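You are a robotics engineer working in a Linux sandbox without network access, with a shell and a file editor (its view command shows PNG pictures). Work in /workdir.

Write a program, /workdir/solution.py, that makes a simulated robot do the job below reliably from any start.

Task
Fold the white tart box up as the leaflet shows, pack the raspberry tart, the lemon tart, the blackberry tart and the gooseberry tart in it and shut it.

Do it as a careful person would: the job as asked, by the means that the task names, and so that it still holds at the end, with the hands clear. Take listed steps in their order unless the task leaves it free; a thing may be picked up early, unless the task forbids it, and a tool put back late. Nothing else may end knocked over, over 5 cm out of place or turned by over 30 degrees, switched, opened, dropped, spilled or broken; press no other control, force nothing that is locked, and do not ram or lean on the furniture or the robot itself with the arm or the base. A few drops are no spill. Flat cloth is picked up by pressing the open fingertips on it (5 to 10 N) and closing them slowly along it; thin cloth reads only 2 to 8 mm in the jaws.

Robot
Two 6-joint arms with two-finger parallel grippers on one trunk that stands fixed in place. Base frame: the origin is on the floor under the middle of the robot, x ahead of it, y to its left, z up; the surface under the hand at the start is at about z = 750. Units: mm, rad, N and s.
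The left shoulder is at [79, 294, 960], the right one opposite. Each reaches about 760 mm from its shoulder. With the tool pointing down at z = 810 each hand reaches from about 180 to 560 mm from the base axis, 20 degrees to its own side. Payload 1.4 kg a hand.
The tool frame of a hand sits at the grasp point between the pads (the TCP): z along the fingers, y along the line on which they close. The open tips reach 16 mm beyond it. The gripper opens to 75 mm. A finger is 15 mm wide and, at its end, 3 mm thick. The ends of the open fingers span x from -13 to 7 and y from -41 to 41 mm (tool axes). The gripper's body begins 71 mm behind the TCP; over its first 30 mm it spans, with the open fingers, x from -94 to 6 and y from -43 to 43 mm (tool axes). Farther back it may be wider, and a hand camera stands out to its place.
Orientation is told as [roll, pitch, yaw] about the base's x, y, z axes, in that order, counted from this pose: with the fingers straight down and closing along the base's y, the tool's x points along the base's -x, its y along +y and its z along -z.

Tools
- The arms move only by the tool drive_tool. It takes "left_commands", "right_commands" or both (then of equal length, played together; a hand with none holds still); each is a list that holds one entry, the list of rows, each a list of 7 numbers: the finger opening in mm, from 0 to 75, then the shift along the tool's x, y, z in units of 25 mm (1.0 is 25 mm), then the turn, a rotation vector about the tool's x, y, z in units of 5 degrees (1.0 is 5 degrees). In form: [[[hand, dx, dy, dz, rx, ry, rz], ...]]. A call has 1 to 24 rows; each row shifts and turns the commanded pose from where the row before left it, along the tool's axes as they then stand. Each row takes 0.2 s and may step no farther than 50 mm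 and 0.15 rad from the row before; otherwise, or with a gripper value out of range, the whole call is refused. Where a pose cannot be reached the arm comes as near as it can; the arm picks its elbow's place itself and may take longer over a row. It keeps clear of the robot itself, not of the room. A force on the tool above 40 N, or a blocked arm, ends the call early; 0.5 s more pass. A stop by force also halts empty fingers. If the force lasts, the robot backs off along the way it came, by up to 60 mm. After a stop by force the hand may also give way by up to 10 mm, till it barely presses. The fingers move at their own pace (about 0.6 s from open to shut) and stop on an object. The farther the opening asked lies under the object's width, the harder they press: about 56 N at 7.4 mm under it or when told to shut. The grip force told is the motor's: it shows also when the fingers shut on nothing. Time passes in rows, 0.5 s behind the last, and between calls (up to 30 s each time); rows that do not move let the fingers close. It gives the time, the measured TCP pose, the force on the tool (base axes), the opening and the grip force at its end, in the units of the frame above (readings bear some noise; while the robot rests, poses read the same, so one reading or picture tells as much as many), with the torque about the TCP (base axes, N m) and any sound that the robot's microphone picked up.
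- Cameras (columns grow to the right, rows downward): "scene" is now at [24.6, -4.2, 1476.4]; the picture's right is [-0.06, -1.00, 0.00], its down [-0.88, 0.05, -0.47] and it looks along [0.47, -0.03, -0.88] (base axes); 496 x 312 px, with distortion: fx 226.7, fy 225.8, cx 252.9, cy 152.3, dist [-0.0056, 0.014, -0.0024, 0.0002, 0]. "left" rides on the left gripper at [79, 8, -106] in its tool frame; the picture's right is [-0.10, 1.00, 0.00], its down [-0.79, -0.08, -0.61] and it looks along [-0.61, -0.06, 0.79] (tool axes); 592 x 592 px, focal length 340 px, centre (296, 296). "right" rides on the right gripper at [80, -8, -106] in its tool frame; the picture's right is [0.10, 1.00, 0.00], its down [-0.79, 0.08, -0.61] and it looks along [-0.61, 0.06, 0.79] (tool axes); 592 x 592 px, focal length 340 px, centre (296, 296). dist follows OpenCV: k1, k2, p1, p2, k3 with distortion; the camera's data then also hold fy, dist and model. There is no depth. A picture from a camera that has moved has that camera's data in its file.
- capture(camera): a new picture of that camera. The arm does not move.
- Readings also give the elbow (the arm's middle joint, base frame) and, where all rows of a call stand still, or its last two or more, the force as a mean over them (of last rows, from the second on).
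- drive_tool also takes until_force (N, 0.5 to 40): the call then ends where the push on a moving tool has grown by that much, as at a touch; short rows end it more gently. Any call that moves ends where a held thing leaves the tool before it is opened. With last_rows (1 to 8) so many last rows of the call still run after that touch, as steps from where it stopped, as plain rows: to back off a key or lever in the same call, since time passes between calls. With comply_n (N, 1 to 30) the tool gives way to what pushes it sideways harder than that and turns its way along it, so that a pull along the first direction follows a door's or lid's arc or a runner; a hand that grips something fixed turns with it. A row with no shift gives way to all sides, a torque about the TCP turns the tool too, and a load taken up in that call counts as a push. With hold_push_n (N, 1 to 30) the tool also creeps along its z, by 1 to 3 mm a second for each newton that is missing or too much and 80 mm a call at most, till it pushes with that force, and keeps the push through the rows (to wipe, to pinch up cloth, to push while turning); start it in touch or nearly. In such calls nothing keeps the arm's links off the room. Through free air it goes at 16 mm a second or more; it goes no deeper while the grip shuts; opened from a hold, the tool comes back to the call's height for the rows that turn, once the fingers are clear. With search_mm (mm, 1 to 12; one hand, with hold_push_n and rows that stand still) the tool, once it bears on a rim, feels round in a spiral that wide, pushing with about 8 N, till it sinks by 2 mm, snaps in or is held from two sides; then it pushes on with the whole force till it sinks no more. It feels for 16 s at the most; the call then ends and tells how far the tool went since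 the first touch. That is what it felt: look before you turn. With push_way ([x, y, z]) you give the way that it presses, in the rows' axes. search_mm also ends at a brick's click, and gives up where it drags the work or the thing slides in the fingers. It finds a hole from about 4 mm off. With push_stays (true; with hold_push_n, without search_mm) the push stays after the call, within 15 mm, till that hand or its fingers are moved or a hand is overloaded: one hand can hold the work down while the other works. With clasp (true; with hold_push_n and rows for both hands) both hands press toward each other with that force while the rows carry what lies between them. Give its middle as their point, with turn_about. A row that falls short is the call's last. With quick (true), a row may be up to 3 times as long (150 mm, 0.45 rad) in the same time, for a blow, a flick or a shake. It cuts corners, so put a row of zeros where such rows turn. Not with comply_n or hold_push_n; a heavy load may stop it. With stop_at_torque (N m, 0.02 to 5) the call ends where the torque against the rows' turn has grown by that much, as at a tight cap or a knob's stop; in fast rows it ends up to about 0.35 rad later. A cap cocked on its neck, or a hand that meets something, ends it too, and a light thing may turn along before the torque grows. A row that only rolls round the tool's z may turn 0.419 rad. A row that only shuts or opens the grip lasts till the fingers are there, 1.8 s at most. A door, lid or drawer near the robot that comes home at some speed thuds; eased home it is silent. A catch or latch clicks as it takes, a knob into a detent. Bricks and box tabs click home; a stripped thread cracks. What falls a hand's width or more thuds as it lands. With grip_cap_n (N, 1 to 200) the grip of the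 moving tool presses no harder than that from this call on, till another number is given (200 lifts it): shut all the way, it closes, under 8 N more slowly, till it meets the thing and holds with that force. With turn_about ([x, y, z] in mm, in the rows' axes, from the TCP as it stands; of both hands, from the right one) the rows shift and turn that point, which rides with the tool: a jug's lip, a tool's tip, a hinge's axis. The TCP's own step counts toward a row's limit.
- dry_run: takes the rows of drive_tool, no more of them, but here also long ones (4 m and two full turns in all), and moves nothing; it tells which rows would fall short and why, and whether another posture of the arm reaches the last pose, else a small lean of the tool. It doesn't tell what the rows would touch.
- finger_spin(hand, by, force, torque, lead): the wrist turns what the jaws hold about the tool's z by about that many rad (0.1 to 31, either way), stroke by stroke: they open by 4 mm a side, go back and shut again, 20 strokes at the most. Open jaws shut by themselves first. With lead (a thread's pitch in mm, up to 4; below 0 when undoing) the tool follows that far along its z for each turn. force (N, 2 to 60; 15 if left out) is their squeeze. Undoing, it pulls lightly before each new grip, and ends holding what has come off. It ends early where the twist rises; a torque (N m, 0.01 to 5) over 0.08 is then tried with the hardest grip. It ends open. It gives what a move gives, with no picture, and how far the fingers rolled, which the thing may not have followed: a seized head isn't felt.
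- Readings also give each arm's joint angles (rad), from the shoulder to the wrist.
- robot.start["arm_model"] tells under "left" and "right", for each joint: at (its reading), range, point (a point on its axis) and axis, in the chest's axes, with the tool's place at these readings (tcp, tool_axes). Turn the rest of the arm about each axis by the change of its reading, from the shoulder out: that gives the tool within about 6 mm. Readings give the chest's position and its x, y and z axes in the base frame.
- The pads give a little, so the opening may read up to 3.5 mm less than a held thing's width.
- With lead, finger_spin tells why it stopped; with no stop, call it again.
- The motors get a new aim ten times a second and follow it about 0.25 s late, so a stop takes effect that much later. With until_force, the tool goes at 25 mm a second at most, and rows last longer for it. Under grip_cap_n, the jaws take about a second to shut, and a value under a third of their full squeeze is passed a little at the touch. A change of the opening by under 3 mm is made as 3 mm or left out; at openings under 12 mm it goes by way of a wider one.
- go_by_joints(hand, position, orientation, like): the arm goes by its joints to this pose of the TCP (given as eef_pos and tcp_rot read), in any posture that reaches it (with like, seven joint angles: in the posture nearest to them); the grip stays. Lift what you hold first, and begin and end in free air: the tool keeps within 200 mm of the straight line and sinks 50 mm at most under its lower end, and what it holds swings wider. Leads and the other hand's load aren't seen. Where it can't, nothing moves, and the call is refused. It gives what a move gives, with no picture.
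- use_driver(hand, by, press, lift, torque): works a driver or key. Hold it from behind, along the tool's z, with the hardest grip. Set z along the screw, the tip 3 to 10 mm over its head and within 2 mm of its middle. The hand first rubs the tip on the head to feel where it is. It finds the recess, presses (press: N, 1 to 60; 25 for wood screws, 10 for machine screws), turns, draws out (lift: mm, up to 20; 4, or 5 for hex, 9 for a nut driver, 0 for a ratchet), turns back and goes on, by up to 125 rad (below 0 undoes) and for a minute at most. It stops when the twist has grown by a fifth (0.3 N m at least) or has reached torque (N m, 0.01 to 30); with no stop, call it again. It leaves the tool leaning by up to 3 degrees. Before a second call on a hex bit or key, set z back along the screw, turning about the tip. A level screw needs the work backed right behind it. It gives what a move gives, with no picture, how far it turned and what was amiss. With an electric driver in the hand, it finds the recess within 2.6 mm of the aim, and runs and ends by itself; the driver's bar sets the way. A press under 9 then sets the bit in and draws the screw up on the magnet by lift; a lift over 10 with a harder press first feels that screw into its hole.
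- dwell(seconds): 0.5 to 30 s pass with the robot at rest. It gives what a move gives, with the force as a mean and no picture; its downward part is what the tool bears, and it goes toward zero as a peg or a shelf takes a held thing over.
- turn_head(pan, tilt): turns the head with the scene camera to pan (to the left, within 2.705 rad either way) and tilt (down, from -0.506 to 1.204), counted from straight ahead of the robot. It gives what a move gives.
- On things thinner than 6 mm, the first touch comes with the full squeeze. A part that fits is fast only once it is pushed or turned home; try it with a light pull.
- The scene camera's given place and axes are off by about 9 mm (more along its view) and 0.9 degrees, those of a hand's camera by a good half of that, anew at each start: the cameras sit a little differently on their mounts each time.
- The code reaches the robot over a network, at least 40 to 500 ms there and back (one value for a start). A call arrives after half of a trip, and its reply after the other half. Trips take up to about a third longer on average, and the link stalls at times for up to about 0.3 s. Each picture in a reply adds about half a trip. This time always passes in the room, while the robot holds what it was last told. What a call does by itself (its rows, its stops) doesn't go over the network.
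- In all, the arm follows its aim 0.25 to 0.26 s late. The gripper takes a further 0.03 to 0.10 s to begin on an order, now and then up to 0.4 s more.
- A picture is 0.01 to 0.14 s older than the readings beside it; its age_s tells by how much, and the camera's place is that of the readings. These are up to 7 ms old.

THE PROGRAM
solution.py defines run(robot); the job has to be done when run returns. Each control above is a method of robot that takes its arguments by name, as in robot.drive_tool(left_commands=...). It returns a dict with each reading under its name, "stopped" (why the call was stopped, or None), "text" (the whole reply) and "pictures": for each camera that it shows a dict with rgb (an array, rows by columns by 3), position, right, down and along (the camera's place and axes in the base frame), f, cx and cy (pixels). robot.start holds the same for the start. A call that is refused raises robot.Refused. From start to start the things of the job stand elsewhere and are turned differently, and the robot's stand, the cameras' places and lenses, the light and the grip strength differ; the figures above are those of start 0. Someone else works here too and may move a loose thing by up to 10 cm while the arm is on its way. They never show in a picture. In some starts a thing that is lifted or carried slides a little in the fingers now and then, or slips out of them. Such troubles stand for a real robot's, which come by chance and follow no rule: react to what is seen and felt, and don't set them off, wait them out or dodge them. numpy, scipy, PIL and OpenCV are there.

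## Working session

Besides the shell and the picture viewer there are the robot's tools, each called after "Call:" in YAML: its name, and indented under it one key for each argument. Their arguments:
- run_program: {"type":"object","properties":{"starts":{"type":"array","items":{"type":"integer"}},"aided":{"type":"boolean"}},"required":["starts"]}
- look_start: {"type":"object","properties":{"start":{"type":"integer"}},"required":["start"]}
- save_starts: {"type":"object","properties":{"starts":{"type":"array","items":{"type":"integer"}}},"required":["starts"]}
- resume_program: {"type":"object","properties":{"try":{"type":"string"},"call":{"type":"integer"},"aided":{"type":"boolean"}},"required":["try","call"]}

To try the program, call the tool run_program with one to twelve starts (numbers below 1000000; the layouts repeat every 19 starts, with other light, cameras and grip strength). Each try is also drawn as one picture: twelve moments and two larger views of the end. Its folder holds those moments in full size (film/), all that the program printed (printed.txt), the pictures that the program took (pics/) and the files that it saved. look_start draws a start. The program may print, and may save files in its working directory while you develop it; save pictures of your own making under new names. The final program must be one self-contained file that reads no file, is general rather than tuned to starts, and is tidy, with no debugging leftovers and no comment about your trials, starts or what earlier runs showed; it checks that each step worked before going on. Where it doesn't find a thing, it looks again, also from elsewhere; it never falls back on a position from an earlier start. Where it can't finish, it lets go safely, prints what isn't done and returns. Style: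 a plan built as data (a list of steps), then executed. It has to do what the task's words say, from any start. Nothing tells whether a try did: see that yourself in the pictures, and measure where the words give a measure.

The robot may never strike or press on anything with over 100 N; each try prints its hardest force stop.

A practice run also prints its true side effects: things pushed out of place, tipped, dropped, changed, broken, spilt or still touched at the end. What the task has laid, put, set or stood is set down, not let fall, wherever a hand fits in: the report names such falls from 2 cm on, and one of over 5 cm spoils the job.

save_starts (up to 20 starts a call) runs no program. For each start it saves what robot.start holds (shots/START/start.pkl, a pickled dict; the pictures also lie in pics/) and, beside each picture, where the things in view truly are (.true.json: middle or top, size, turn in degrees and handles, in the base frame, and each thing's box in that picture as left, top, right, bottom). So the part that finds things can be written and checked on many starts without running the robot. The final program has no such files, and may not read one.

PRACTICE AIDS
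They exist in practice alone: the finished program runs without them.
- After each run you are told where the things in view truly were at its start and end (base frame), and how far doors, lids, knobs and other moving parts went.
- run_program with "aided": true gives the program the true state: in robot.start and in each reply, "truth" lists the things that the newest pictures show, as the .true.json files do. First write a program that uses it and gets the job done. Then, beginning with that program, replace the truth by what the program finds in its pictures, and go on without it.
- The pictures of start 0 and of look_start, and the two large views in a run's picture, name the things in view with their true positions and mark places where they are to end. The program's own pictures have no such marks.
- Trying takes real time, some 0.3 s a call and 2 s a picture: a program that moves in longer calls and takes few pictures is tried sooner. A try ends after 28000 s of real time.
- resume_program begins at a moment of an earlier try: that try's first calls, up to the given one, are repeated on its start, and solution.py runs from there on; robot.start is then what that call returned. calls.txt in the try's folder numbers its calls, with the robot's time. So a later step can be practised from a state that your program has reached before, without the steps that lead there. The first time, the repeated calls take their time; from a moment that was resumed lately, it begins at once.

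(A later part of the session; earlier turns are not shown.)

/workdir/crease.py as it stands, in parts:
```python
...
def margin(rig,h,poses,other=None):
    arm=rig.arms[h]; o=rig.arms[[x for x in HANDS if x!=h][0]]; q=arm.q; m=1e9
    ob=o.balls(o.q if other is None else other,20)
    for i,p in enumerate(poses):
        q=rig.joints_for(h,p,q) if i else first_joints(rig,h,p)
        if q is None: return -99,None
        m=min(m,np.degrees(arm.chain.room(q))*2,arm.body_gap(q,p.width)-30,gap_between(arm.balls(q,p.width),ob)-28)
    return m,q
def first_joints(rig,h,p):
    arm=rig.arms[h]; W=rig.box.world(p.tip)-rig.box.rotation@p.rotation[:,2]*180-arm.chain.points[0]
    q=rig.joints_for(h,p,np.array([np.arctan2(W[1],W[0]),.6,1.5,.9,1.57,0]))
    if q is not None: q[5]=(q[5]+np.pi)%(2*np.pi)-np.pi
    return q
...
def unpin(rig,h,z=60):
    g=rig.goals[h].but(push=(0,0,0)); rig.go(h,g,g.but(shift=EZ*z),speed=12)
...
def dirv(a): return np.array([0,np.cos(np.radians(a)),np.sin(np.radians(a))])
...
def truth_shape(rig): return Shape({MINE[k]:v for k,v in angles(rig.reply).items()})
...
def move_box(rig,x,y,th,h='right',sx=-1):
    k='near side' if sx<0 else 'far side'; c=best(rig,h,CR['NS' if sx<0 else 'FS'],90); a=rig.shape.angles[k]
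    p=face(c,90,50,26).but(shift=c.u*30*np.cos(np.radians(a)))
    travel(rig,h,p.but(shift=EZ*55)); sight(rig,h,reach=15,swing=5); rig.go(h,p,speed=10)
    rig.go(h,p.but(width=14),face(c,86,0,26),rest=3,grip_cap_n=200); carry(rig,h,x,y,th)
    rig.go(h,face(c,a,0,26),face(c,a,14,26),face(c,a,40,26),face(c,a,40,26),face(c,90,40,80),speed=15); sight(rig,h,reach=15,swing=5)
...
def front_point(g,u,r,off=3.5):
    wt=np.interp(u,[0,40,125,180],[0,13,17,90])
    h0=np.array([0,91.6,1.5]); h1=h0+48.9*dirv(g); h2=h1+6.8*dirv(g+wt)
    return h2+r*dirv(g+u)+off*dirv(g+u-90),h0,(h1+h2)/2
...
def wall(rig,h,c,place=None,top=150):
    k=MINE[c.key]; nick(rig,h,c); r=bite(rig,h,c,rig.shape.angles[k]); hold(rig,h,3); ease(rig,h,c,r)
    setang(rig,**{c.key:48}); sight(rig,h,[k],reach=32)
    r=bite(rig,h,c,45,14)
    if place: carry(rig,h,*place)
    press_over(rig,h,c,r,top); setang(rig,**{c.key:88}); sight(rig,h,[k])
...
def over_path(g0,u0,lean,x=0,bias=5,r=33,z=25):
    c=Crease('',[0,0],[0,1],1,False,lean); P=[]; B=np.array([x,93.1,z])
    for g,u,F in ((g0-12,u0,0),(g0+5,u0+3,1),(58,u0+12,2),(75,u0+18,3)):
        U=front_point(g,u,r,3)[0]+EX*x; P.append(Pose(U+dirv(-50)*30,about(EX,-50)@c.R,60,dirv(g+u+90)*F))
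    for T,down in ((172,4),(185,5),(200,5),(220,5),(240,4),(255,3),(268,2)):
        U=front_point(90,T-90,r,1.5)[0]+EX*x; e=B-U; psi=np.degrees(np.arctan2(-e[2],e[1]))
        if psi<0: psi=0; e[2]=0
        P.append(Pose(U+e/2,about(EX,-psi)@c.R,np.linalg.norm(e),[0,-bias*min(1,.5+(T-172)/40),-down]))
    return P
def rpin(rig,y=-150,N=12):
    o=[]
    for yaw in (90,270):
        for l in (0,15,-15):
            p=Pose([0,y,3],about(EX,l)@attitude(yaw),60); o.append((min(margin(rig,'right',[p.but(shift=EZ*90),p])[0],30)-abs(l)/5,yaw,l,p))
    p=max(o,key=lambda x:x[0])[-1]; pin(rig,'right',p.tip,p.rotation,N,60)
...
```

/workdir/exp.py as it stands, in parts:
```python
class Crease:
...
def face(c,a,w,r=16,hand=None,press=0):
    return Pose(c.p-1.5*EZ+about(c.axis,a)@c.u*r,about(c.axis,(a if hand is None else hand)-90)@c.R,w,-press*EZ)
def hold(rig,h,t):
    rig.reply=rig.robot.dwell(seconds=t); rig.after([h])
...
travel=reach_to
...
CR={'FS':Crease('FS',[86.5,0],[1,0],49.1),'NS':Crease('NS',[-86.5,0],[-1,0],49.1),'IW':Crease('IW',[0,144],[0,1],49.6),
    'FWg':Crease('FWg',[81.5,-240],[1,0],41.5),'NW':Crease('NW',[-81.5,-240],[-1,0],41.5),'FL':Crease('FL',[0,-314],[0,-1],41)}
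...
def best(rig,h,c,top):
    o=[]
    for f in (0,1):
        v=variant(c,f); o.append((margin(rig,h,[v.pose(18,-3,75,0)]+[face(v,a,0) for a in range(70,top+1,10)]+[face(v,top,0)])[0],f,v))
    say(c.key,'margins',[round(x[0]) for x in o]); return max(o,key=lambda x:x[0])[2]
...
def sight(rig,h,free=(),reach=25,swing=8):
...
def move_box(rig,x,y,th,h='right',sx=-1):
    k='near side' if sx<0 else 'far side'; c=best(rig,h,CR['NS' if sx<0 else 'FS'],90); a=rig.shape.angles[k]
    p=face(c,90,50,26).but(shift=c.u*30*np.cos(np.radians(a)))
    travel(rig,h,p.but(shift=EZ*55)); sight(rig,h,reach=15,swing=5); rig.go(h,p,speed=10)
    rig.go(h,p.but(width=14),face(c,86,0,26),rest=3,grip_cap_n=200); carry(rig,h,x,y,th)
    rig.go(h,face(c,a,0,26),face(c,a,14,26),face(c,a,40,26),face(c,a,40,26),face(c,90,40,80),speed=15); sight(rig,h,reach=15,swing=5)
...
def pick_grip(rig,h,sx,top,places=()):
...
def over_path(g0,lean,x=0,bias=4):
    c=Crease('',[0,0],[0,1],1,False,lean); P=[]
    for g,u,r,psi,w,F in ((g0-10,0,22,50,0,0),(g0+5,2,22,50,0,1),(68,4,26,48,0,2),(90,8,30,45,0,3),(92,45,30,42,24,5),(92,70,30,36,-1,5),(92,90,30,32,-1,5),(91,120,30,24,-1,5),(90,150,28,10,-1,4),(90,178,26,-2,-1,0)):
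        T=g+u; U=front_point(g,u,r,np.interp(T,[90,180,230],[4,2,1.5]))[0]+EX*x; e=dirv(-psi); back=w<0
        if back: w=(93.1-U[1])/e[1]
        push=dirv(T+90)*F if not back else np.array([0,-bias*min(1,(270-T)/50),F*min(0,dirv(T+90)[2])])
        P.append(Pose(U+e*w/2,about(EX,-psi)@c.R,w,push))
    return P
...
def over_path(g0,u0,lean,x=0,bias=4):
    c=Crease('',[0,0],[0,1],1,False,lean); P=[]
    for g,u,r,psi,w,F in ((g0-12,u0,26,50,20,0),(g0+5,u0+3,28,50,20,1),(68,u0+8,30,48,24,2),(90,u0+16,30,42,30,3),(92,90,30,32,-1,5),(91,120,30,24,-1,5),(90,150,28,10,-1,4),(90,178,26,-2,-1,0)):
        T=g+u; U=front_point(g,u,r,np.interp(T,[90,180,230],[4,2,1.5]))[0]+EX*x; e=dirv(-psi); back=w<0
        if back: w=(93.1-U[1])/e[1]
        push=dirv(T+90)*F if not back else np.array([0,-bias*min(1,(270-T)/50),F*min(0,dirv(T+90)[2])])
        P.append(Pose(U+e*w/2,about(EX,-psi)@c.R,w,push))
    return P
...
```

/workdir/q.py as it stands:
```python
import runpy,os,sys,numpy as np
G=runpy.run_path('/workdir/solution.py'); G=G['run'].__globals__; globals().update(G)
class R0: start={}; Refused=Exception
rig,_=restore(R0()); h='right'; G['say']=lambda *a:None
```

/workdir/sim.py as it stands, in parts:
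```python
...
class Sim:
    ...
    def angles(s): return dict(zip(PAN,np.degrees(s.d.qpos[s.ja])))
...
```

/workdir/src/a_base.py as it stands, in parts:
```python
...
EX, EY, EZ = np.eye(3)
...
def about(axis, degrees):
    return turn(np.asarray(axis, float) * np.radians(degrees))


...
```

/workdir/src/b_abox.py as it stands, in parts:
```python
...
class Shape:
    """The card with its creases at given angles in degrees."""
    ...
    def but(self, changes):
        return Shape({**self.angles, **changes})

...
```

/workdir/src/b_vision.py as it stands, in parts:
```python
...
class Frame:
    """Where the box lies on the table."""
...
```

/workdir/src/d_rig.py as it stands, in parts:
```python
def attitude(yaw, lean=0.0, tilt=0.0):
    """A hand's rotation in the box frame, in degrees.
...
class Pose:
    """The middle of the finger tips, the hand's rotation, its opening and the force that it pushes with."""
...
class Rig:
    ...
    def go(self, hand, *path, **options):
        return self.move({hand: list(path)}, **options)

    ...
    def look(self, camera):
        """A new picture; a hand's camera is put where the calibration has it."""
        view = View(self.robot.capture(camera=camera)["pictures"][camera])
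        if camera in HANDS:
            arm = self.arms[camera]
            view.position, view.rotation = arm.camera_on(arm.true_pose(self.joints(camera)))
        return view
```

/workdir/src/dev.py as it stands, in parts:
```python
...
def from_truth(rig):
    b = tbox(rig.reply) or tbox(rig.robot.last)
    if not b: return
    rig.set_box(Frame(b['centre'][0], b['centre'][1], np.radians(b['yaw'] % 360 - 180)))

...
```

View /workdir/v/a.png

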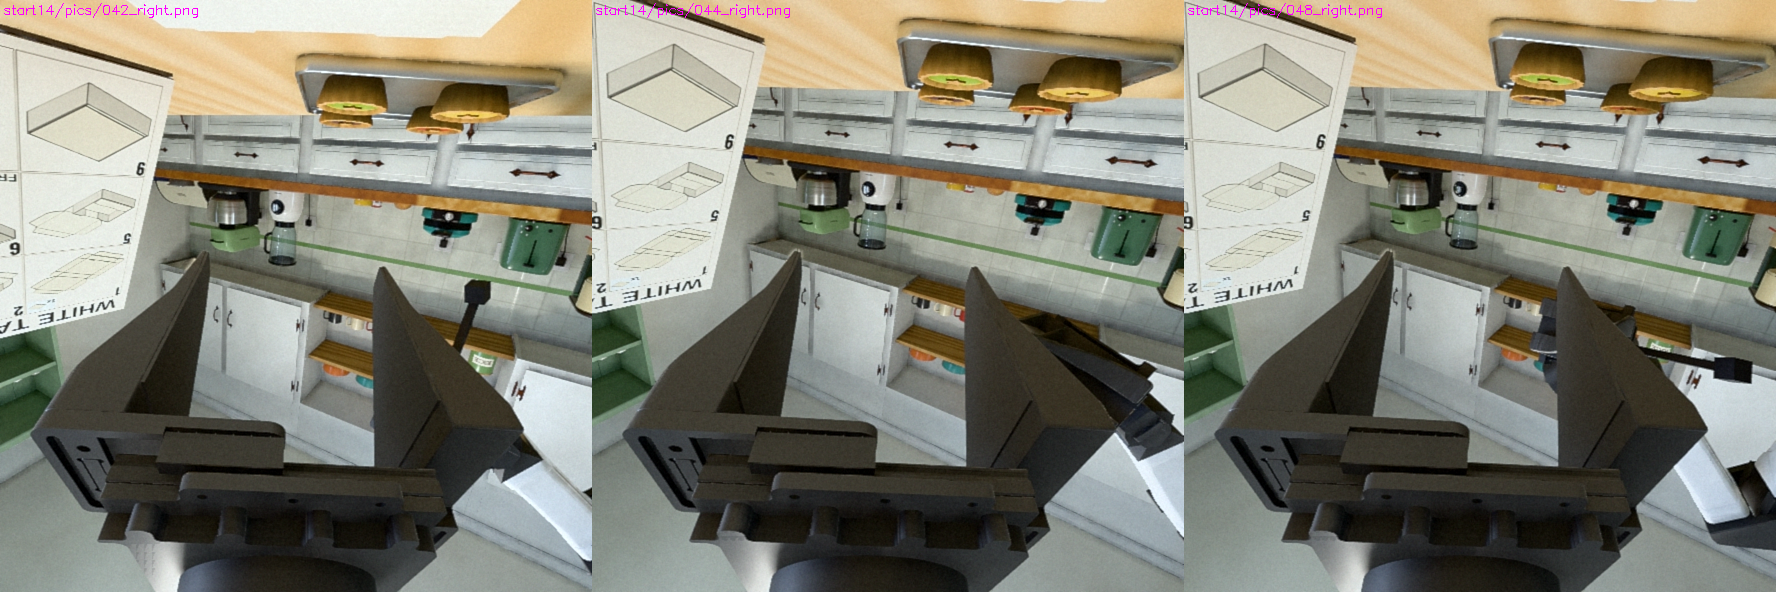

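```bash
cd /workdir; ./x 057 217 <<'E'
rig.shape=Shape({'near side':85,'far side':85,'near front ear':82,'far front ear':82,'near back ear':82,'far back ear':82,'front wall':29,'wall top':1,'inner wall':59}); from_truth(rig)
h='left'; X=45; P=over_path(29,59,18,X)
travel(rig,'left',P[0].but(shift=[0,20,60]),120); sight(rig,'left',reach=25,swing=6)
rig.go('left',P[0].but(shift=[0,15,10]),P[0],speed=8)
rig.go(h,*P[1:-2],speed=4,grip_cap_n=200); rig.go(h,*P[-2:],speed=3)
rig.go(h,P[-1].but(width=0),rest=4)
def palm(l,z,F,w=12): return Pose([X,88,z],Crease('',[0,0],[0,1],1,False,l).R,w,[0,-4,-F])
rig.go(h,palm(18,24,0),rest=2)
for l in (26,32,38): rig.go(h,palm(l,24,0),spin=3,rest=1)
for F in (8,16,22): rig.go(h,palm(38,24,F),speed=2,rest=3)
rig.go(h,palm(38,24,20,0),rest=4)
rig.go(h,palm(32,24,0,16),rest=2); rig.go(h,palm(32,24,0,30),rest=2); rig.go(h,rig.goals[h].but(shift=EZ*80,push=(0,0,0)),speed=12); sight(rig,'left')
E
```

```text
runs/057_start14/ck_at_217.pkl
fake ok
```

Call:
resume_program:
  try: "057_start14"
  call: 217
  aided: true

```text
start 14: the program ran to its end; ended at 574 s after 19 calls; force stops 0; side effects: tart box lid is still touched; picture: runs/062_start14/film.png
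truly, at the start (base frame, mm): white tart box middle [350.0, -206.0, 751.0], turned 161.0 degrees; raspberry tart middle [378.0, 179.0, 763.0], turned -114.0 degrees; white tart box inside top [349.0, -208.0, 753.0], turned 161.0 degrees; lemon tart middle [343.0, 100.0, 763.0], turned -114.0 degrees; blackberry tart middle [456.0, 145.0, 763.0], turned -114.0 degrees; gooseberry tart middle [422.0, 66.0, 763.0], turned -114.0 degrees; small baking sheet middle [400.0, 123.0, 755.0], turned -114.0 degrees; white tart box right front ear middle [284.0, -59.0, 751.0], turned to -0.0 degrees (shut 90.0, open 0.0); white tart box right side middle [245.0, -170.0, 751.0], turned to 0.0 degrees (shut 90.0, open 0.0); white tart box front wall middle [388.0, -96.0, 751.0], turned to -0.0 degrees (shut 90.0, open 0.0); white tart box wall top middle [397.0, -70.0, 751.0], turned to -0.0 degrees (shut 90.0, open 0.0); white tart box inner wall middle [406.0, -44.0, 751.0], turned to 0.0 degrees (shut 90.0, open 0.0); white tart box right back ear middle [207.0, -279.0, 751.0], turned to 0.0 degrees (shut 90.0, open 0.0); white tart box left front ear middle [493.0, -131.0, 751.0], turned to -0.0 degrees (shut 90.0, open 0.0); white tart box left side middle [455.0, -242.0, 751.0], turned to 0.0 degrees (shut 90.0, open 0.0); white tart box back wall middle [312.0, -316.0, 751.0], turned to -0.0 degrees (shut 90.0, open 0.0)
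truly, at the end (base frame, mm): white tart box middle [375.0, -192.0, 752.0], turned 174.0 degrees; white tart box inside top [375.0, -194.0, 753.0], turned 174.0 degrees; lemon tart middle [343.0, 100.0, 763.0], turned -114.0 degrees; gooseberry tart middle [422.0, 65.0, 763.0], turned -113.0 degrees; white tart box back wall middle [362.0, -308.0, 752.0], turned to -0.2 degrees (shut 90.0, open 0.0); white tart box inner wall middle [386.0, -92.0, 807.0], turned to 72.2 degrees (shut 90.0, open 0.0); white tart box wall top middle [388.0, -71.0, 794.0], turned to 31.2 degrees (shut 90.0, open 0.0); white tart box left back ear middle [424.0, -290.0, 777.0], turned to 82.5 degrees (shut 90.0, open 0.0); white tart box right back ear middle [304.0, -277.0, 777.0], turned to 81.1 degrees (shut 90.0, open 0.0); white tart box lid middle [349.0, -418.0, 751.0], turned to 0.2 degrees (shut 90.0, open 0.0); white tart box front wall middle [387.0, -86.0, 771.0], turned to 52.1 degrees (shut 90.0, open 0.0); white tart box left lid wing middle [449.0, -433.0, 752.0], turned to 1.0 degrees (shut 90.0, open 0.0); white tart box right lid wing middle [248.0, -410.0, 752.0], turned to 0.6 degrees (shut 90.0, open 0.0); white tart box left side middle [462.0, -202.0, 776.0], turned to 87.9 degrees (shut 90.0, open 0.0); white tart box right side middle [288.0, -182.0, 776.0], turned to 87.8 degrees (shut 90.0, open 0.0); white tart box lid flap middle [337.0, -524.0, 752.0], turned to 0.0 degrees (shut 90.0, open 0.0)
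truly, parts that move: white tart box right front ear turns from 90 (shut) to 0 (open) degrees: -0 at the start, -0 to 90.7 on the way, 85.6 at the end; white tart box right side turns from 90 (shut) to 0 (open) degrees: 0 at the start, 0 to 87.8 on the way, 87.8 at the end; white tart box front wall turns from 90 (shut) to 0 (open) degrees: -0 at the start, -0 to 90.6 on the way, 52.1 at the end; white tart box wall top turns from 90 (shut) to 0 (open) degrees: -0 at the start, -0 to 58.3 on the way, 31.2 at the end; white tart box inner wall turns from 90 (shut) to 0 (open) degrees: 0 at the start, 0 to 123.9 on the way, 72.2 at the end; white tart box right back ear turns from 90 (shut) to 0 (open) degrees: 0 at the start, 0 to 81.1 on the way, 81.1 at the end; white tart box left front ear turns from 90 (shut) to 0 (open) degrees: -0 at the start, -0 to 90.6 on the way, 85.7 at the end; white tart box left side turns from 90 (shut) to 0 (open) degrees: 0 at the start, 0 to 87.9 on the way, 87.9 at the end
```

```bash
cd /workdir; ./l2 30
```

```text
/workdir/runs/062_start14
#218 l g[45,194,88] e[-5,2,2] w60 F[0,1,1] B365,-182,752,-2 FW29 FWg1 IW59 WT1 
  sight 0.51 46 tip[35, 201, 90] vs truth[-3, 4, 0] yaw-1.2
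#220 l g[45,174,28] e[-3,0,2] w60 F[-4,2,3] B365,-182,752,-2 FFe81 FW29 FWg1 IW59 WT1 
#221 l g[45,96,51] e[-2,3,-1] w60 F[-4,4,3] B365,-182,752,-2 FFe85 FW63 FWg1 IW83 NFe85 WT5 
#222 l g[45,81,26] e[0,-8,7] w26 F[-5,11,8] B368,-185,751,-4 FFe91 FS84 FW90 IW117 NFe91 WT17 
#223 l g[45,88,18] e[0,-9,13] w19 F[2,-1,14] B368,-186,751,-4 FFe90 FS86 FW90 IW120 NFe90 WT30 
#224 l g[45,88,18] e[-0,-6,12] w10 F[-5,9,11] B368,-186,752,-4 FFe90 FS87 FW90 IW124 NFe90 WT48 
#225 l g[45,88,24] e[1,-8,9] w13 F[-6,8,1] B368,-186,753,-4 tilt1 FFe90 FS87 FW90 IW123 NFe90 WT42 
#226 l g[45,88,24] e[1,-8,6] w13 F[5,-4,3] B368,-186,752,-4 FFe90 FS88 FW90 IW123 NFe90 WT43 
#227 l g[45,88,24] e[1,-8,7] w13 F[4,-2,5] B368,-186,752,-4 FFe90 FS88 FW90 IW123 NFe90 WT43 
#228 l g[45,88,24] e[0,-8,7] w13 F[2,-2,4] B368,-186,752,-4 FFe90 FS88 FW90 IW123 NFe90 WT44 
#229 l g[45,88,24] e[1,-9,6] w13 F[-2,6,10] B368,-186,751,-4 FFe90 FS88 FW90 IW123 NFe90 WT46 
#230 l g[45,88,24] e[-1,-10,-2] w12 F[3,1,7] B368,-186,752,-4 FFe90 FS88 FW90 IW122 NFe90 WT52 
#231 l g[32,82,5] e[0,0,0] w12 F[0,0,4] B368,-186,752,-4 BW-2 FFe90 FS88 FW91 IW121 LID2 NFe90 WT57 stopped in row 6 (left hand): the held thing left the tool; the commanded pose is now the measured o
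#232 l g[45,88,24] e[-12,-7,-13] w9 F[3,-4,10] B368,-186,753,-4 tilt1 BW-3 FFe90 FS88 FW90 IW121 LID3 NFe90 WT58 
#233 l g[45,88,24] e[-2,-15,-0] w17 F[-5,8,0] B375,-193,762,-6 tilt5 BW3 FFe90 FS88 FW90 IW119 LID2 NFe90 WT51 
#234 l g[45,88,24] e[-1,-19,0] w30 F[-1,1,0] B375,-192,758,-6 tilt3 BW2 FFe89 FS88 FW88 IW108 LID2 NFe89 WT45 
#235 l g[45,88,104] e[-3,-5,-3] w30 F[0,0,-4] B375,-192,752,-6 FFe86 FW52 FWg1 IW72 NFe86 WT31 
  sight 0.30 31 tip[19, 66, 99] vs truth[-5, -27, -0] yaw-1.1
```

```bash
cd /workdir
cat >> crease.py <<'E'
def rolled(d,lean,x=0,s=25,F=8,jaws=0,bias=4):
    c=Crease('',[0,0],[0,1],1,False,lean); w=(9.8+s*np.sin(np.radians(d)))/np.cos(np.radians(d)); R=about(EX,d)
    return Pose(np.array([x,93.1,51])+R@np.array([0,-w/2,-s]),R@c.R,jaws,[0,-bias,-F])
E
cat > t6.py <<'E'
exec(open('q.py').read())
import itertools
for bx in itertools.product((370,420),(-180,-230,-280),(-3,-15,-30)):
  rig.box=Frame(bx[0],bx[1],np.radians(bx[2])); o=[]
  rig.arms['right'].q=first_joints(rig,'right',Pose([0,-150,3],attitude(90),0))
  for x in (-30,0,30):
    a=max((round(margin(rig,'left',over_path(29,59,l,x)[:-3])[0]),l) for l in (10,25))
    b=max((round(margin(rig,'left',[rolled(d,l,x) for d in (0,12,24)])[0]),l) for l in (20,30,40,46))
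    o.append((a,b))
  print(bx,o)
E
python3 t6.py
```

```text
Traceback (most recent call last):
  File "/workdir/t6.py", line 8, in <module>
    b=max((round(margin(rig,'left',[rolled(d,l,x) for d in (0,12,24)])[0]),l) for l in (20,30,40,46))
  File "/workdir/t6.py", line 8, in <genexpr>
    b=max((round(margin(rig,'left',[rolled(d,l,x) for d in (0,12,24)])[0]),l) for l in (20,30,40,46))
                                    ^^^^^^
NameError: name 'rolled' is not defined
```

```bash
cd /workdir; echo pass | ./x 056 207 >/dev/null; python3 t6.py
```

```text
(370, -180, -3) [((62, 10), (9, 30)), ((79, 10), (27, 46)), ((78, 25), (10, 46))]
(370, -180, -15) [((79, 10), (28, 40)), ((80, 10), (28, 46)), ((78, 25), (13, 46))]
(370, -180, -30) [((76, 25), (30, 46)), ((77, 25), (28, 46)), ((77, 25), (8, 46))]
(370, -230, -3) [((62, 10), (3, 46)), ((79, 10), (7, 46)), ((78, 25), (-99, 46))]
(370, -230, -15) [((79, 10), (28, 40)), ((79, 25), (28, 46)), ((78, 25), (14, 46))]
(370, -230, -30) [((79, 25), (31, 46)), ((80, 25), (30, 46)), ((45, 25), (15, 46))]
(370, -280, -3) [((62, 10), (-99, 46)), ((61, 25), (-99, 46)), ((67, 25), (-99, 46))]
(370, -280, -15) [((58, 25), (7, 46)), ((72, 25), (-99, 46)), ((39, 25), (-99, 46))]
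(370, -280, -30) [((71, 25), (32, 46)), ((28, 25), (32, 46)), ((-99, 25), (-99, 46))]
(420, -180, -3) [((79, 10), (30, 46)), ((80, 10), (27, 46)), ((78, 25), (12, 46))]
(420, -180, -15) [((78, 25), (30, 46)), ((80, 25), (29, 46)), ((78, 25), (15, 46))]
(420, -180, -30) [((74, 25), (30, 46)), ((75, 25), (30, 46)), ((38, 25), (11, 46))]
(420, -230, -3) [((78, 25), (-99, 46)), ((79, 25), (-99, 46)), ((76, 25), (-99, 46))]
(420, -230, -15) [((78, 25), (31, 46)), ((79, 25), (30, 46)), ((46, 25), (-9, 46))]
(420, -230, -30) [((75, 25), (31, 46)), ((33, 25), (31, 46)), ((-99, 25), (17, 46))]
(420, -280, -3) [((76, 25), (-99, 46)), ((53, 25), (-99, 46)), ((15, 25), (-99, 46))]
(420, -280, -15) [((64, 25), (-99, 46)), ((24, 25), (-99, 46)), ((-99, 25), (-99, 46))]
(420, -280, -30) [((18, 25), (32, 46)), ((-99, 25), (-99, 46)), ((-99, 25), (-99, 46))]
```

```bash
cd /workdir; ./x 057 232 <<'E'
h='left'
rig.go(h,rolled(0,15,F=0,jaws=13),rolled(0,44,F=0,jaws=13),spin=4,grip_cap_n=200)
rig.go(h,rolled(0,44,F=5),rest=5,grip_cap_n=25)
for d in (8,15,22,28): rig.go(h,rolled(d,44),spin=2,rest=2)
hold(rig,h,5)
rig.go(h,rolled(12,44),spin=3,rest=2); rig.go(h,rolled(0,44),spin=3,rest=2)
rig.go(h,rolled(0,44,F=0,jaws=16,bias=0),rest=2,grip_cap_n=200); rig.go(h,rolled(0,44,F=0,jaws=30,bias=0),rest=2); rig.go(h,rig.goals[h].but(shift=EZ*70,push=(0,0,0)),speed=12); sight(rig,'left')
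E
```

```text
runs/057_start14/ck_at_232.pkl
fake ok
```

Call:
resume_program:
  try: "057_start14"
  call: 232
  aided: true

```text
start 14: the program ran to its end; ended at 587 s after 13 calls; force stops 0; side effects: tart box lid is still touched; picture: runs/063_start14/film.png
truly, at the start (base frame, mm): white tart box middle [350.0, -206.0, 751.0], turned 161.0 degrees; raspberry tart middle [378.0, 179.0, 763.0], turned -114.0 degrees; white tart box inside top [349.0, -208.0, 753.0], turned 161.0 degrees; lemon tart middle [343.0, 100.0, 763.0], turned -114.0 degrees; blackberry tart middle [456.0, 145.0, 763.0], turned -114.0 degrees; gooseberry tart middle [422.0, 66.0, 763.0], turned -114.0 degrees; small baking sheet middle [400.0, 123.0, 755.0], turned -114.0 degrees; white tart box right front ear middle [284.0, -59.0, 751.0], turned to -0.0 degrees (shut 90.0, open 0.0); white tart box right side middle [245.0, -170.0, 751.0], turned to 0.0 degrees (shut 90.0, open 0.0); white tart box front wall middle [388.0, -96.0, 751.0], turned to -0.0 degrees (shut 90.0, open 0.0); white tart box wall top middle [397.0, -70.0, 751.0], turned to -0.0 degrees (shut 90.0, open 0.0); white tart box inner wall middle [406.0, -44.0, 751.0], turned to 0.0 degrees (shut 90.0, open 0.0); white tart box right back ear middle [207.0, -279.0, 751.0], turned to 0.0 degrees (shut 90.0, open 0.0); white tart box left front ear middle [493.0, -131.0, 751.0], turned to -0.0 degrees (shut 90.0, open 0.0); white tart box left side middle [455.0, -242.0, 751.0], turned to 0.0 degrees (shut 90.0, open 0.0); white tart box back wall middle [312.0, -316.0, 751.0], turned to -0.0 degrees (shut 90.0, open 0.0)
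truly, at the end (base frame, mm): white tart box middle [367.0, -185.0, 752.0], turned 177.0 degrees; white tart box inside top [367.0, -187.0, 753.0], turned 177.0 degrees; lemon tart middle [343.0, 100.0, 763.0], turned -114.0 degrees; gooseberry tart middle [422.0, 66.0, 763.0], turned -114.0 degrees; white tart box back wall middle [360.0, -301.0, 752.0], turned to -0.3 degrees (shut 90.0, open 0.0); white tart box inner wall middle [373.0, -86.0, 806.0], turned to 72.2 degrees (shut 90.0, open 0.0); white tart box wall top middle [374.0, -63.0, 794.0], turned to 34.3 degrees (shut 90.0, open 0.0); white tart box lid middle [354.0, -412.0, 751.0], turned to 0.2 degrees (shut 90.0, open 0.0); white tart box left back ear middle [422.0, -280.0, 777.0], turned to 81.9 degrees (shut 90.0, open 0.0); white tart box right back ear middle [301.0, -274.0, 777.0], turned to 81.1 degrees (shut 90.0, open 0.0); white tart box front wall middle [373.0, -78.0, 771.0], turned to 52.1 degrees (shut 90.0, open 0.0); white tart box left lid wing middle [454.0, -421.0, 752.0], turned to 1.0 degrees (shut 90.0, open 0.0); white tart box right lid wing middle [253.0, -409.0, 752.0], turned to 0.6 degrees (shut 90.0, open 0.0); white tart box right side middle [280.0, -180.0, 776.0], turned to 87.8 degrees (shut 90.0, open 0.0); white tart box left side middle [454.0, -190.0, 776.0], turned to 87.9 degrees (shut 90.0, open 0.0); white tart box lid flap middle [348.0, -518.0, 752.0], turned to 0.0 degrees (shut 90.0, open 0.0)
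truly, parts that move: white tart box right front ear turns from 90 (shut) to 0 (open) degrees: -0 at the start, -0 to 90 on the way, 85.7 at the end; white tart box right side turns from 90 (shut) to 0 (open) degrees: 0 at the start, 0 to 88 on the way, 87.8 at the end; white tart box front wall turns from 90 (shut) to 0 (open) degrees: -0 at the start, -0 to 90.6 on the way, 52.1 at the end; white tart box wall top turns from 90 (shut) to 0 (open) degrees: -0 at the start, -0 to 60.6 on the way, 34.3 at the end; white tart box inner wall turns from 90 (shut) to 0 (open) degrees: 0 at the start, 0 to 122.1 on the way, 72.2 at the end; white tart box right back ear turns from 90 (shut) to 0 (open) degrees: 0 at the start, 0 to 81.1 on the way, 81.1 at the end; white tart box left front ear turns from 90 (shut) to 0 (open) degrees: -0 at the start, -0 to -0 on the way, -0 at the end; white tart box left side turns from 90 (shut) to 0 (open) degrees: 0 at the start, 0 to 88 on the way, 87.9 at the end
```

```bash
cd /workdir; W=260 S='s/ tilt\[.*\]//; s/\.[0-9]([],])/\1/g; s/ [FN]Be[0-9]+//g;  s/( l g.*) r g\[[^B]*/\1 /' ./lg 30
```

```text
/workdir/runs/063_start14
#233 l g[0,88,26] e[-2,-2,3] w12 F[0,-1,2] r[0,0,0] M[1,12,7] G6 B366,-185,752,-3 FS88 FW90 FWg1 IW121 NFe90 NS88 WT50 
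#234 l g[0,88,26] e[-2,-1,4] w8 F[-4,9,7] r[0,0,0] M[5,-16,2] G26 B367,-185,752,-3 FS88 FW91 FWg1 IW122 NFe90 NS88 WT57 
#235 l g[0,90,25] e[-1,-2,4] w11 F[-3,7,16] r[-1,0,1] M[-72,-7,0] G28 B367,-185,751,-3 FS88 FW90 FWg1 IW120 NFe90 NS88 WT60 
#236 l g[0,91,25] e[-2,-2,3] w14 F[-3,9,16] r[-1,0,1] M[-92,13,-9] G27 B367,-185,751,-3 FS88 FW90 FWg1 IW119 NFe90 NS88 WT60 
#237 l g[0,93,24] e[-2,-3,4] w17 F[-6,15,15] r[-2,0,1] M[-113,-27,-28] G29 B367,-185,751,-3 FS88 FW90 FWg1 IW119 NFe90 NS88 WT61 
#238 l g[0,94,23] e[-2,-3,3] w20 F[-6,14,15] r[-2,0,1] M[-115,-5,-21] G28 B367,-185,751,-3 FS88 FW90 FWg1 IW119 NFe90 NS88 WT61 
#239 l g[0,94,23] e[-2,-3,3] w20 F[-4,12,15] r[-2,0,1] M[-104,3,-18] G28 B367,-185,751,-3 FS88 FW90 FWg1 IW119 NFe90 NS88 WT61 
#240 l g[0,91,25] e[-1,-2,2] w13 F[1,1,10] r[-1,0,0] M[-46,-24,5] G25 B367,-185,751,-3 FS88 FW90 FWg1 IW120 NFe90 NS88 WT60 
#241 l g[0,88,26] e[-0,-2,1] w8 F[3,-1,7] r[-1,0,0] M[40,8,3] G23 B367,-185,752,-3 FS88 FW90 FWg1 IW120 NFe90 NS88 WT60 
#242 l g[0,88,26] e[-1,-3,0] w15 F[3,-7,-2] r[-1,0,0] M[5,5,-7] G2 B367,-185,752,-3 FS88 FW90 FWg1 IW116 NFe90 NS88 WT52 
#243 l g[0,88,26] e[-1,-5,0] w30 F[0,0,1] r[-2,0,0] M[3,0,-2] G0 B367,-185,752,-3 FS88 FW88 FWg1 IW104 NFe89 NS88 WT48 
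#244 l g[0,88,96] e[-3,-2,-0] w30 F[1,0,-3] r[-1,0,0] M[-2,0,-5] G0 B367,-185,752,-3 FS88 FW52 FWg1 IW72 NFe86 NS88 WT34 
  sight 0.36 45 tip[-9, 72, 94] vs truth[-11, -11, -0] yaw11.7
```

```bash
cd /workdir
python3 - <<'E'
s=open('/workdir/crease.py').read()
s=s.replace("""    for g,u,F in ((g0-12,u0,0),(g0+5,u0+3,1),(58,u0+12,2),(75,u0+18,3)):
        U=front_point(g,u,r,3)[0]+EX*x; P.append(Pose(U+dirv(-50)*30,about(EX,-50)@c.R,60,dirv(g+u+90)*F))""","""    for g,u,F,w in ((g0-8,u0,0,16),(g0+8,u0+3,1,30),(58,u0+12,2,56),(75,u0+18,3,60)):
        U=front_point(g,u,r,3)[0]+EX*x; P.append(Pose(U+dirv(-50)*w/2,about(EX,-50)@c.R,w,dirv(g+u+90)*F))""")
open('/workdir/crease.py','w').write(s)
E
./x 056 207 <<'E'
rig.shape=truth_shape(rig); from_truth(rig)
move_box(rig,400,-160,-10)
rpin(rig)
h='left'; X=-48; P=over_path(29,59,25,X)
travel(rig,'left',P[0].but(shift=[0,10,60]),120); rig.look(h); from_truth(rig)
rig.go('left',P[0].but(shift=[0,5,10]),P[0],speed=8)
rig.go(h,*P[1:-2],speed=4,grip_cap_n=200); rig.go(h,*P[-2:],speed=3)
rig.go(h,P[-1].but(width=0),rest=4)
rig.go(h,rolled(0,25,X,F=2,jaws=12),rolled(0,42,X,F=2,jaws=12),spin=4)
unpin(rig,'right',70); p=Pose([66,87,56],about(EX,30)@attitude(90),0)
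travel(rig,'right',p.but(shift=[0,-12,25]),85); rig.look('right'); from_truth(rig); rig.go('right',p.but(shift=EZ*6),speed=5,rest=1); rig.look('right')
for F in (5,10,15,20,25): rig.go('right',p.but(push=-EZ*F),speed=3,rest=2)
rig.go('right',p,p.but(shift=[0,-20,40]))
rig.go(h,rolled(0,42,X,F=0,jaws=16,bias=0),rest=2); rig.go(h,rolled(0,42,X,F=0,jaws=30,bias=0),rest=2); rig.go(h,rig.goals[h].but(shift=EZ*70,push=(0,0,0)),speed=12); sight(rig,'left')
E
```

```text
runs/056_start14/ck_at_207.pkl
FAKE FAIL Trouble('the right hand cannot reach [-65. 111.  27.] of the box') ['carry:rig.go(h,*P,speed=12,spin=3,rest=1); rig.set_box(new)', 'go:return self.move({hand: list(path)}, **options)', 'move:planned = {hand: self.rows_for(hand, path) for hand, path in poses.items()}']
```

```bash
cd /workdir; python3 - <<'E'
s=open('/workdir/crease.py').read()
s=s.replace("c=best(rig,h,CR['NS' if sx<0 else 'FS'],90); a=rig.shape.angles[k]\n    p=face(c,90,50,26)","c=pick_grip(rig,h,sx,90,[(x,y,th)]); a=rig.shape.angles[k]\n    p=face(c,90,50,26)")
open('/workdir/crease.py','w').write(s)
E
sed -n '/^def run/,$p' exp.py | tail -n +3 | sed 's/^    //' > /tmp/body; ./x 056 207 < /tmp/body
```

```text
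runs/056_start14/ck_at_207.pkl
fake ok
```

Call:
resume_program:
  try: "056_start14"
  call: 207
  aided: true

```text
start 14: the program ran to its end; ended at 573 s after 32 calls; force stops 0; side effects: tart box front is still touched; tart box inner is still touched; picture: runs/064_start14/film.png
truly, at the start (base frame, mm): white tart box middle [350.0, -206.0, 751.0], turned 161.0 degrees; raspberry tart middle [378.0, 179.0, 763.0], turned -114.0 degrees; white tart box inside top [349.0, -208.0, 753.0], turned 161.0 degrees; lemon tart middle [343.0, 100.0, 763.0], turned -114.0 degrees; blackberry tart middle [456.0, 145.0, 763.0], turned -114.0 degrees; gooseberry tart middle [422.0, 66.0, 763.0], turned -114.0 degrees; small baking sheet middle [400.0, 123.0, 755.0], turned -114.0 degrees; white tart box right front ear middle [284.0, -59.0, 751.0], turned to -0.0 degrees (shut 90.0, open 0.0); white tart box right side middle [245.0, -170.0, 751.0], turned to 0.0 degrees (shut 90.0, open 0.0); white tart box front wall middle [388.0, -96.0, 751.0], turned to -0.0 degrees (shut 90.0, open 0.0); white tart box wall top middle [397.0, -70.0, 751.0], turned to -0.0 degrees (shut 90.0, open 0.0); white tart box inner wall middle [406.0, -44.0, 751.0], turned to 0.0 degrees (shut 90.0, open 0.0); white tart box right back ear middle [207.0, -279.0, 751.0], turned to 0.0 degrees (shut 90.0, open 0.0); white tart box left front ear middle [493.0, -131.0, 751.0], turned to -0.0 degrees (shut 90.0, open 0.0); white tart box left side middle [455.0, -242.0, 751.0], turned to 0.0 degrees (shut 90.0, open 0.0); white tart box back wall middle [312.0, -316.0, 751.0], turned to -0.0 degrees (shut 90.0, open 0.0)
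truly, at the end (base frame, mm): white tart box middle [394.0, -160.0, 791.0], turned 169.0 degrees; raspberry tart middle [378.0, 179.0, 763.0], turned -114.0 degrees; white tart box inside top [394.0, -162.0, 792.0], turned 169.0 degrees; lemon tart middle [343.0, 100.0, 763.0], turned -114.0 degrees; blackberry tart middle [456.0, 145.0, 763.0], turned -114.0 degrees; gooseberry tart middle [422.0, 66.0, 763.0], turned -114.0 degrees; white tart box right front ear middle [356.0, -68.0, 834.0], turned to 89.2 degrees (shut 90.0, open 0.0); white tart box left front ear middle [470.0, -89.0, 824.0], turned to 89.2 degrees (shut 90.0, open 0.0); white tart box inner wall middle [411.0, -95.0, 839.0], turned to 89.7 degrees (shut 90.0, open 0.0); white tart box wall top middle [416.0, -78.0, 855.0], turned to 46.9 degrees (shut 90.0, open 0.0); white tart box front wall middle [414.0, -73.0, 829.0], turned to 84.7 degrees (shut 90.0, open 0.0); white tart box left side middle [481.0, -180.0, 807.0], turned to 88.3 degrees (shut 90.0, open 0.0); white tart box right side middle [310.0, -148.0, 823.0], turned to 88.3 degrees (shut 90.0, open 0.0); white tart box left back ear middle [436.0, -264.0, 797.0], turned to 81.9 degrees (shut 90.0, open 0.0); white tart box right back ear middle [319.0, -243.0, 807.0], turned to 81.1 degrees (shut 90.0, open 0.0); white tart box back wall middle [372.0, -273.0, 774.0], turned to 2.5 degrees (shut 90.0, open 0.0)
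truly, parts that move: white tart box right front ear turns from 90 (shut) to 0 (open) degrees: -0 at the start, -0 to 90.8 on the way, 89.2 at the end; white tart box right side turns from 90 (shut) to 0 (open) degrees: 0 at the start, 0 to 88.3 on the way, 88.3 at the end; white tart box front wall turns from 90 (shut) to 0 (open) degrees: -0 at the start, -0 to 90.6 on the way, 84.7 at the end; white tart box wall top turns from 90 (shut) to 0 (open) degrees: -0 at the start, -0 to 70 on the way, 46.9 at the end; white tart box inner wall turns from 90 (shut) to 0 (open) degrees: 0 at the start, 0 to 123.3 on the way, 89.7 at the end; white tart box right back ear turns from 90 (shut) to 0 (open) degrees: 0 at the start, 0 to 81.1 on the way, 81.1 at the end; white tart box left front ear turns from 90 (shut) to 0 (open) degrees: -0 at the start, -0 to 90.8 on the way, 89.2 at the end; white tart box left side turns from 90 (shut) to 0 (open) degrees: 0 at the start, 0 to 88.3 on the way, 88.3 at the end
```

```bash
cd /workdir; W=220 S='s/ M\[[^ ]*//g; s/ r\[[^ ]*//g; s/ tilt\[.*\]//; s/\.[0-9]([],])/\1/g; s/ [FN][FB]e[0-9]+//g; s/ G[0-9]+//g; s/ FWg1//' ./lg 24
```

```text
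/workdir/runs/064_start14
#213 r g[-87,0,82] e[4,3,-0] w40 F[0,1,-3] B398,-162,752,-10 FS85 FW29 IW59 NS84 WT1 
  sight 0.81 73 tip[-87, 6, 80] vs truth[-7, 0, 0] yaw-0.1
#215 r g[0,-150,23] e[-2,-0,-0] w60 F[0,-1,2] B398,-162,752,-10 FS85 NS84 
#216 r g[0,-150,3] e[3,0,-0] w60 F[1,1,23] B398,-162,752,-10 FS85 NS84 
#217 l g[-48,167,109] e[-4,1,1] w16 F[1,1,2] r g[0,-150,3] e[3,0,-0] w60 F[1,2,23] B398,-162,752,-10 FW29 IW59 WT1 
#219 l g[-48,157,49] e[-1,-0,0] w16 F[-3,1,2] r g[7,-150,3] e[3,0,-0] w60 F[2,3,22] B398,-162,752,-10 FW29 IW59 WT1 
#220 l g[-48,79,45] e[-4,1,-1] w53 F[-3,3,4] r g[7,-150,3] e[3,0,-0] w60 F[2,2,22] B398,-162,752,-10 FW71 IW94 NS83 WT7 
#221 l g[-48,81,26] e[-6,-5,4] w27 F[-5,10,11] r g[7,-150,3] e[3,0,-0] w60 F[1,2,23] B398,-162,752,-10 FW90 IW116 NS84 WT22 
#222 l g[-48,88,18] e[-6,-5,10] w18 F[-4,5,22] r g[7,-150,3] e[4,0,-0] w60 F[1,2,21] B398,-162,752,-10 FW90 IW119 NS86 WT36 
#223 l g[-48,88,18] e[-5,-1,8] w8 F[-4,4,15] r g[7,-150,3] e[3,0,-0] w60 F[0,1,22] B398,-163,752,-10 FW91 IW123 NS88 WT55 
#224 l g[-48,88,26] e[-4,-5,1] w13 F[2,0,1] r g[7,-150,3] e[3,-0,-0] w60 F[1,1,21] B398,-163,752,-10 FW90 IW122 NS88 WT48 
#225 l g[-48,88,26] e[-1,-15,3] w13 F[2,-3,0] r g[7,-150,73] e[4,-2,-3] w60 F[0,0,-3] B397,-175,753,-10 FW90 IW122 NS88 WT48 
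#226 l g[-48,88,26] e[-1,-15,3] w13 F[3,-2,0] r g[66,75,81] e[3,-0,1] w0 F[-1,-1,2] B397,-175,753,-10 FS88 FW90 IW122 NS88 WT48 
#228 l g[-49,101,26] e[-1,-15,3] w13 F[2,-2,0] r g[66,87,62] e[3,0,2] w0 F[1,0,3] B397,-176,753,-10 FS88 FW90 IW122 NS88 WT48 
#230 l g[-49,101,26] e[-1,-16,3] w13 F[2,-2,0] r g[66,87,56] e[-1,-1,-0] w0 F[0,0,8] B396,-176,753,-10 tilt1 FS88 FW90 IW122 NS88 WT48 
#231 l g[-49,101,26] e[-2,-14,2] w14 F[1,-1,-1] r g[63,84,53] e[0,0,0] w0 F[-1,0,0] B395,-174,752,-11 FS88 FW90 IW120 NS88 WT49 stopped in row 4 (left hand): the held thing left the tool; the commanded pose is now the me
#232 l g[-49,101,26] e[-2,-13,2] w11 F[-2,4,0] r g[66,87,56] e[-2,-2,-1] w0 F[-2,-1,19] B396,-175,752,-11 FS88 FW90 IW119 NS88 WT55 
#233 l g[-49,101,26] e[-2,-13,2] w11 F[-2,3,0] r g[66,87,56] e[-3,-4,-4] w0 F[1,0,25] B396,-175,752,-11 FS88 FW90 IW106 NS88 WT70 
#234 l g[-49,101,26] e[-2,-13,2] w11 F[-2,4,0] r g[66,87,56] e[-4,-4,-7] w0 F[-2,0,27] B396,-175,752,-11 FS88 FW90 IW106 NS88 WT70 
#235 l g[-49,101,26] e[-2,-13,2] w11 F[-2,3,1] r g[66,67,96] e[1,-0,-0] w0 F[4,2,-1] B396,-175,752,-11 FS88 FW90 IW108 NS88 WT67 
#236 l g[-48,88,26] e[-0,-1,1] w14 F[-3,4,3] B398,-176,752,-11 FS88 FW89 IW108 NS88 WT62 
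#237 l g[-48,88,26] e[0,-1,2] w30 F[-2,2,2] B398,-172,751,-11 FS88 FW87 IW98 NS88 WT53 
#238 l g[-48,88,96] e[-2,-0,-0] w30 F[1,1,-4] B395,-162,791,-11 tilt10 BW2 FS88 FW85 IW90 NS88 WT47 
  sight 0.34 38 tip[-91, 56, 95] vs truth[-45, -16, 0] yaw-30.6
```

```bash
cd /workdir
cat >> crease.py <<'E'
def hem_point(g,wt,iw,r,off):
    h2=np.array([0,91.6,1.5])+48.9*dirv(g)+6.8*dirv(g+wt); T=g+wt+iw
    return h2+r*dirv(T)+off*dirv(T-90)
def over_path(g0,lean,x=0,bias=4,r=33,z=22):
    c=Crease('',[0,0],[0,1],1,False,lean); P=[]; B=np.array([x,93.1,z])
    for g,wt,iw,rr,F,w in ((g0-10,0,0,22,0,0),(g0+8,1,1,24,1,0),(68,3,3,28,2,24),(90,6,5,r,2,56),(90,32,10,r,3,62),(90,52,12,r,3,62)):
        U=hem_point(g,wt,iw,rr,3.5)+EX*x; P.append(Pose(U+dirv(-50)*w/2,about(EX,-50)@c.R,w,dirv(g+wt+iw+90)*F))
    for wt,iw,down in ((72,12,4),(85,18,5),(88,40,5),(88,62,4),(85,80,3),(88,91,2)):
        T=90+wt+iw; U=hem_point(90,wt,iw,r,1.5)+EX*x; e=B-U; psi=np.degrees(np.arctan2(-e[2],e[1]))
        if psi<0: psi=0; e[2]=0
        P.append(Pose(U+e/2,about(EX,-psi)@c.R,np.linalg.norm(e),[0,-bias*min(1,.3+(T-172)/50),-down]))
    return P
E
./x 052 199 <<'E'
rig.shape=truth_shape(rig); from_truth(rig)
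move_box(rig,390,-215,-5)
rpin(rig)
h='left'; P=over_path(35,15)
travel(rig,'left',P[0].but(shift=[0,35,60]),120); rig.look(h); from_truth(rig)
rig.go('left',P[0].but(shift=[0,30,12]),P[0],speed=8)
for p in P[1:]: rig.go(h,p,speed=4,grip_cap_n=200)
rig.go(h,P[-1].but(width=0),rest=4); hold(rig,h,3); g=P[-1].but(push=(0,0,0))
rig.go(h,g.but(width=16),rest=2); rig.go(h,g.but(width=60),rest=2); rig.go(h,rig.goals[h].but(shift=EZ*80),speed=12); sight(rig,'left')
E
```

```text
runs/052_start14/ck_at_199.pkl
FAKE FAIL Trouble('the left hand cannot reach [ 0. 80. 22.] of the box') ['run:for p in P[1:]: rig.go(h,p,speed=4,grip_cap_n=200)', 'go:return self.move({hand: list(path)}, **options)', 'move:planned = {hand: self.rows_for(hand, path) for hand, path in poses.items()}']
```

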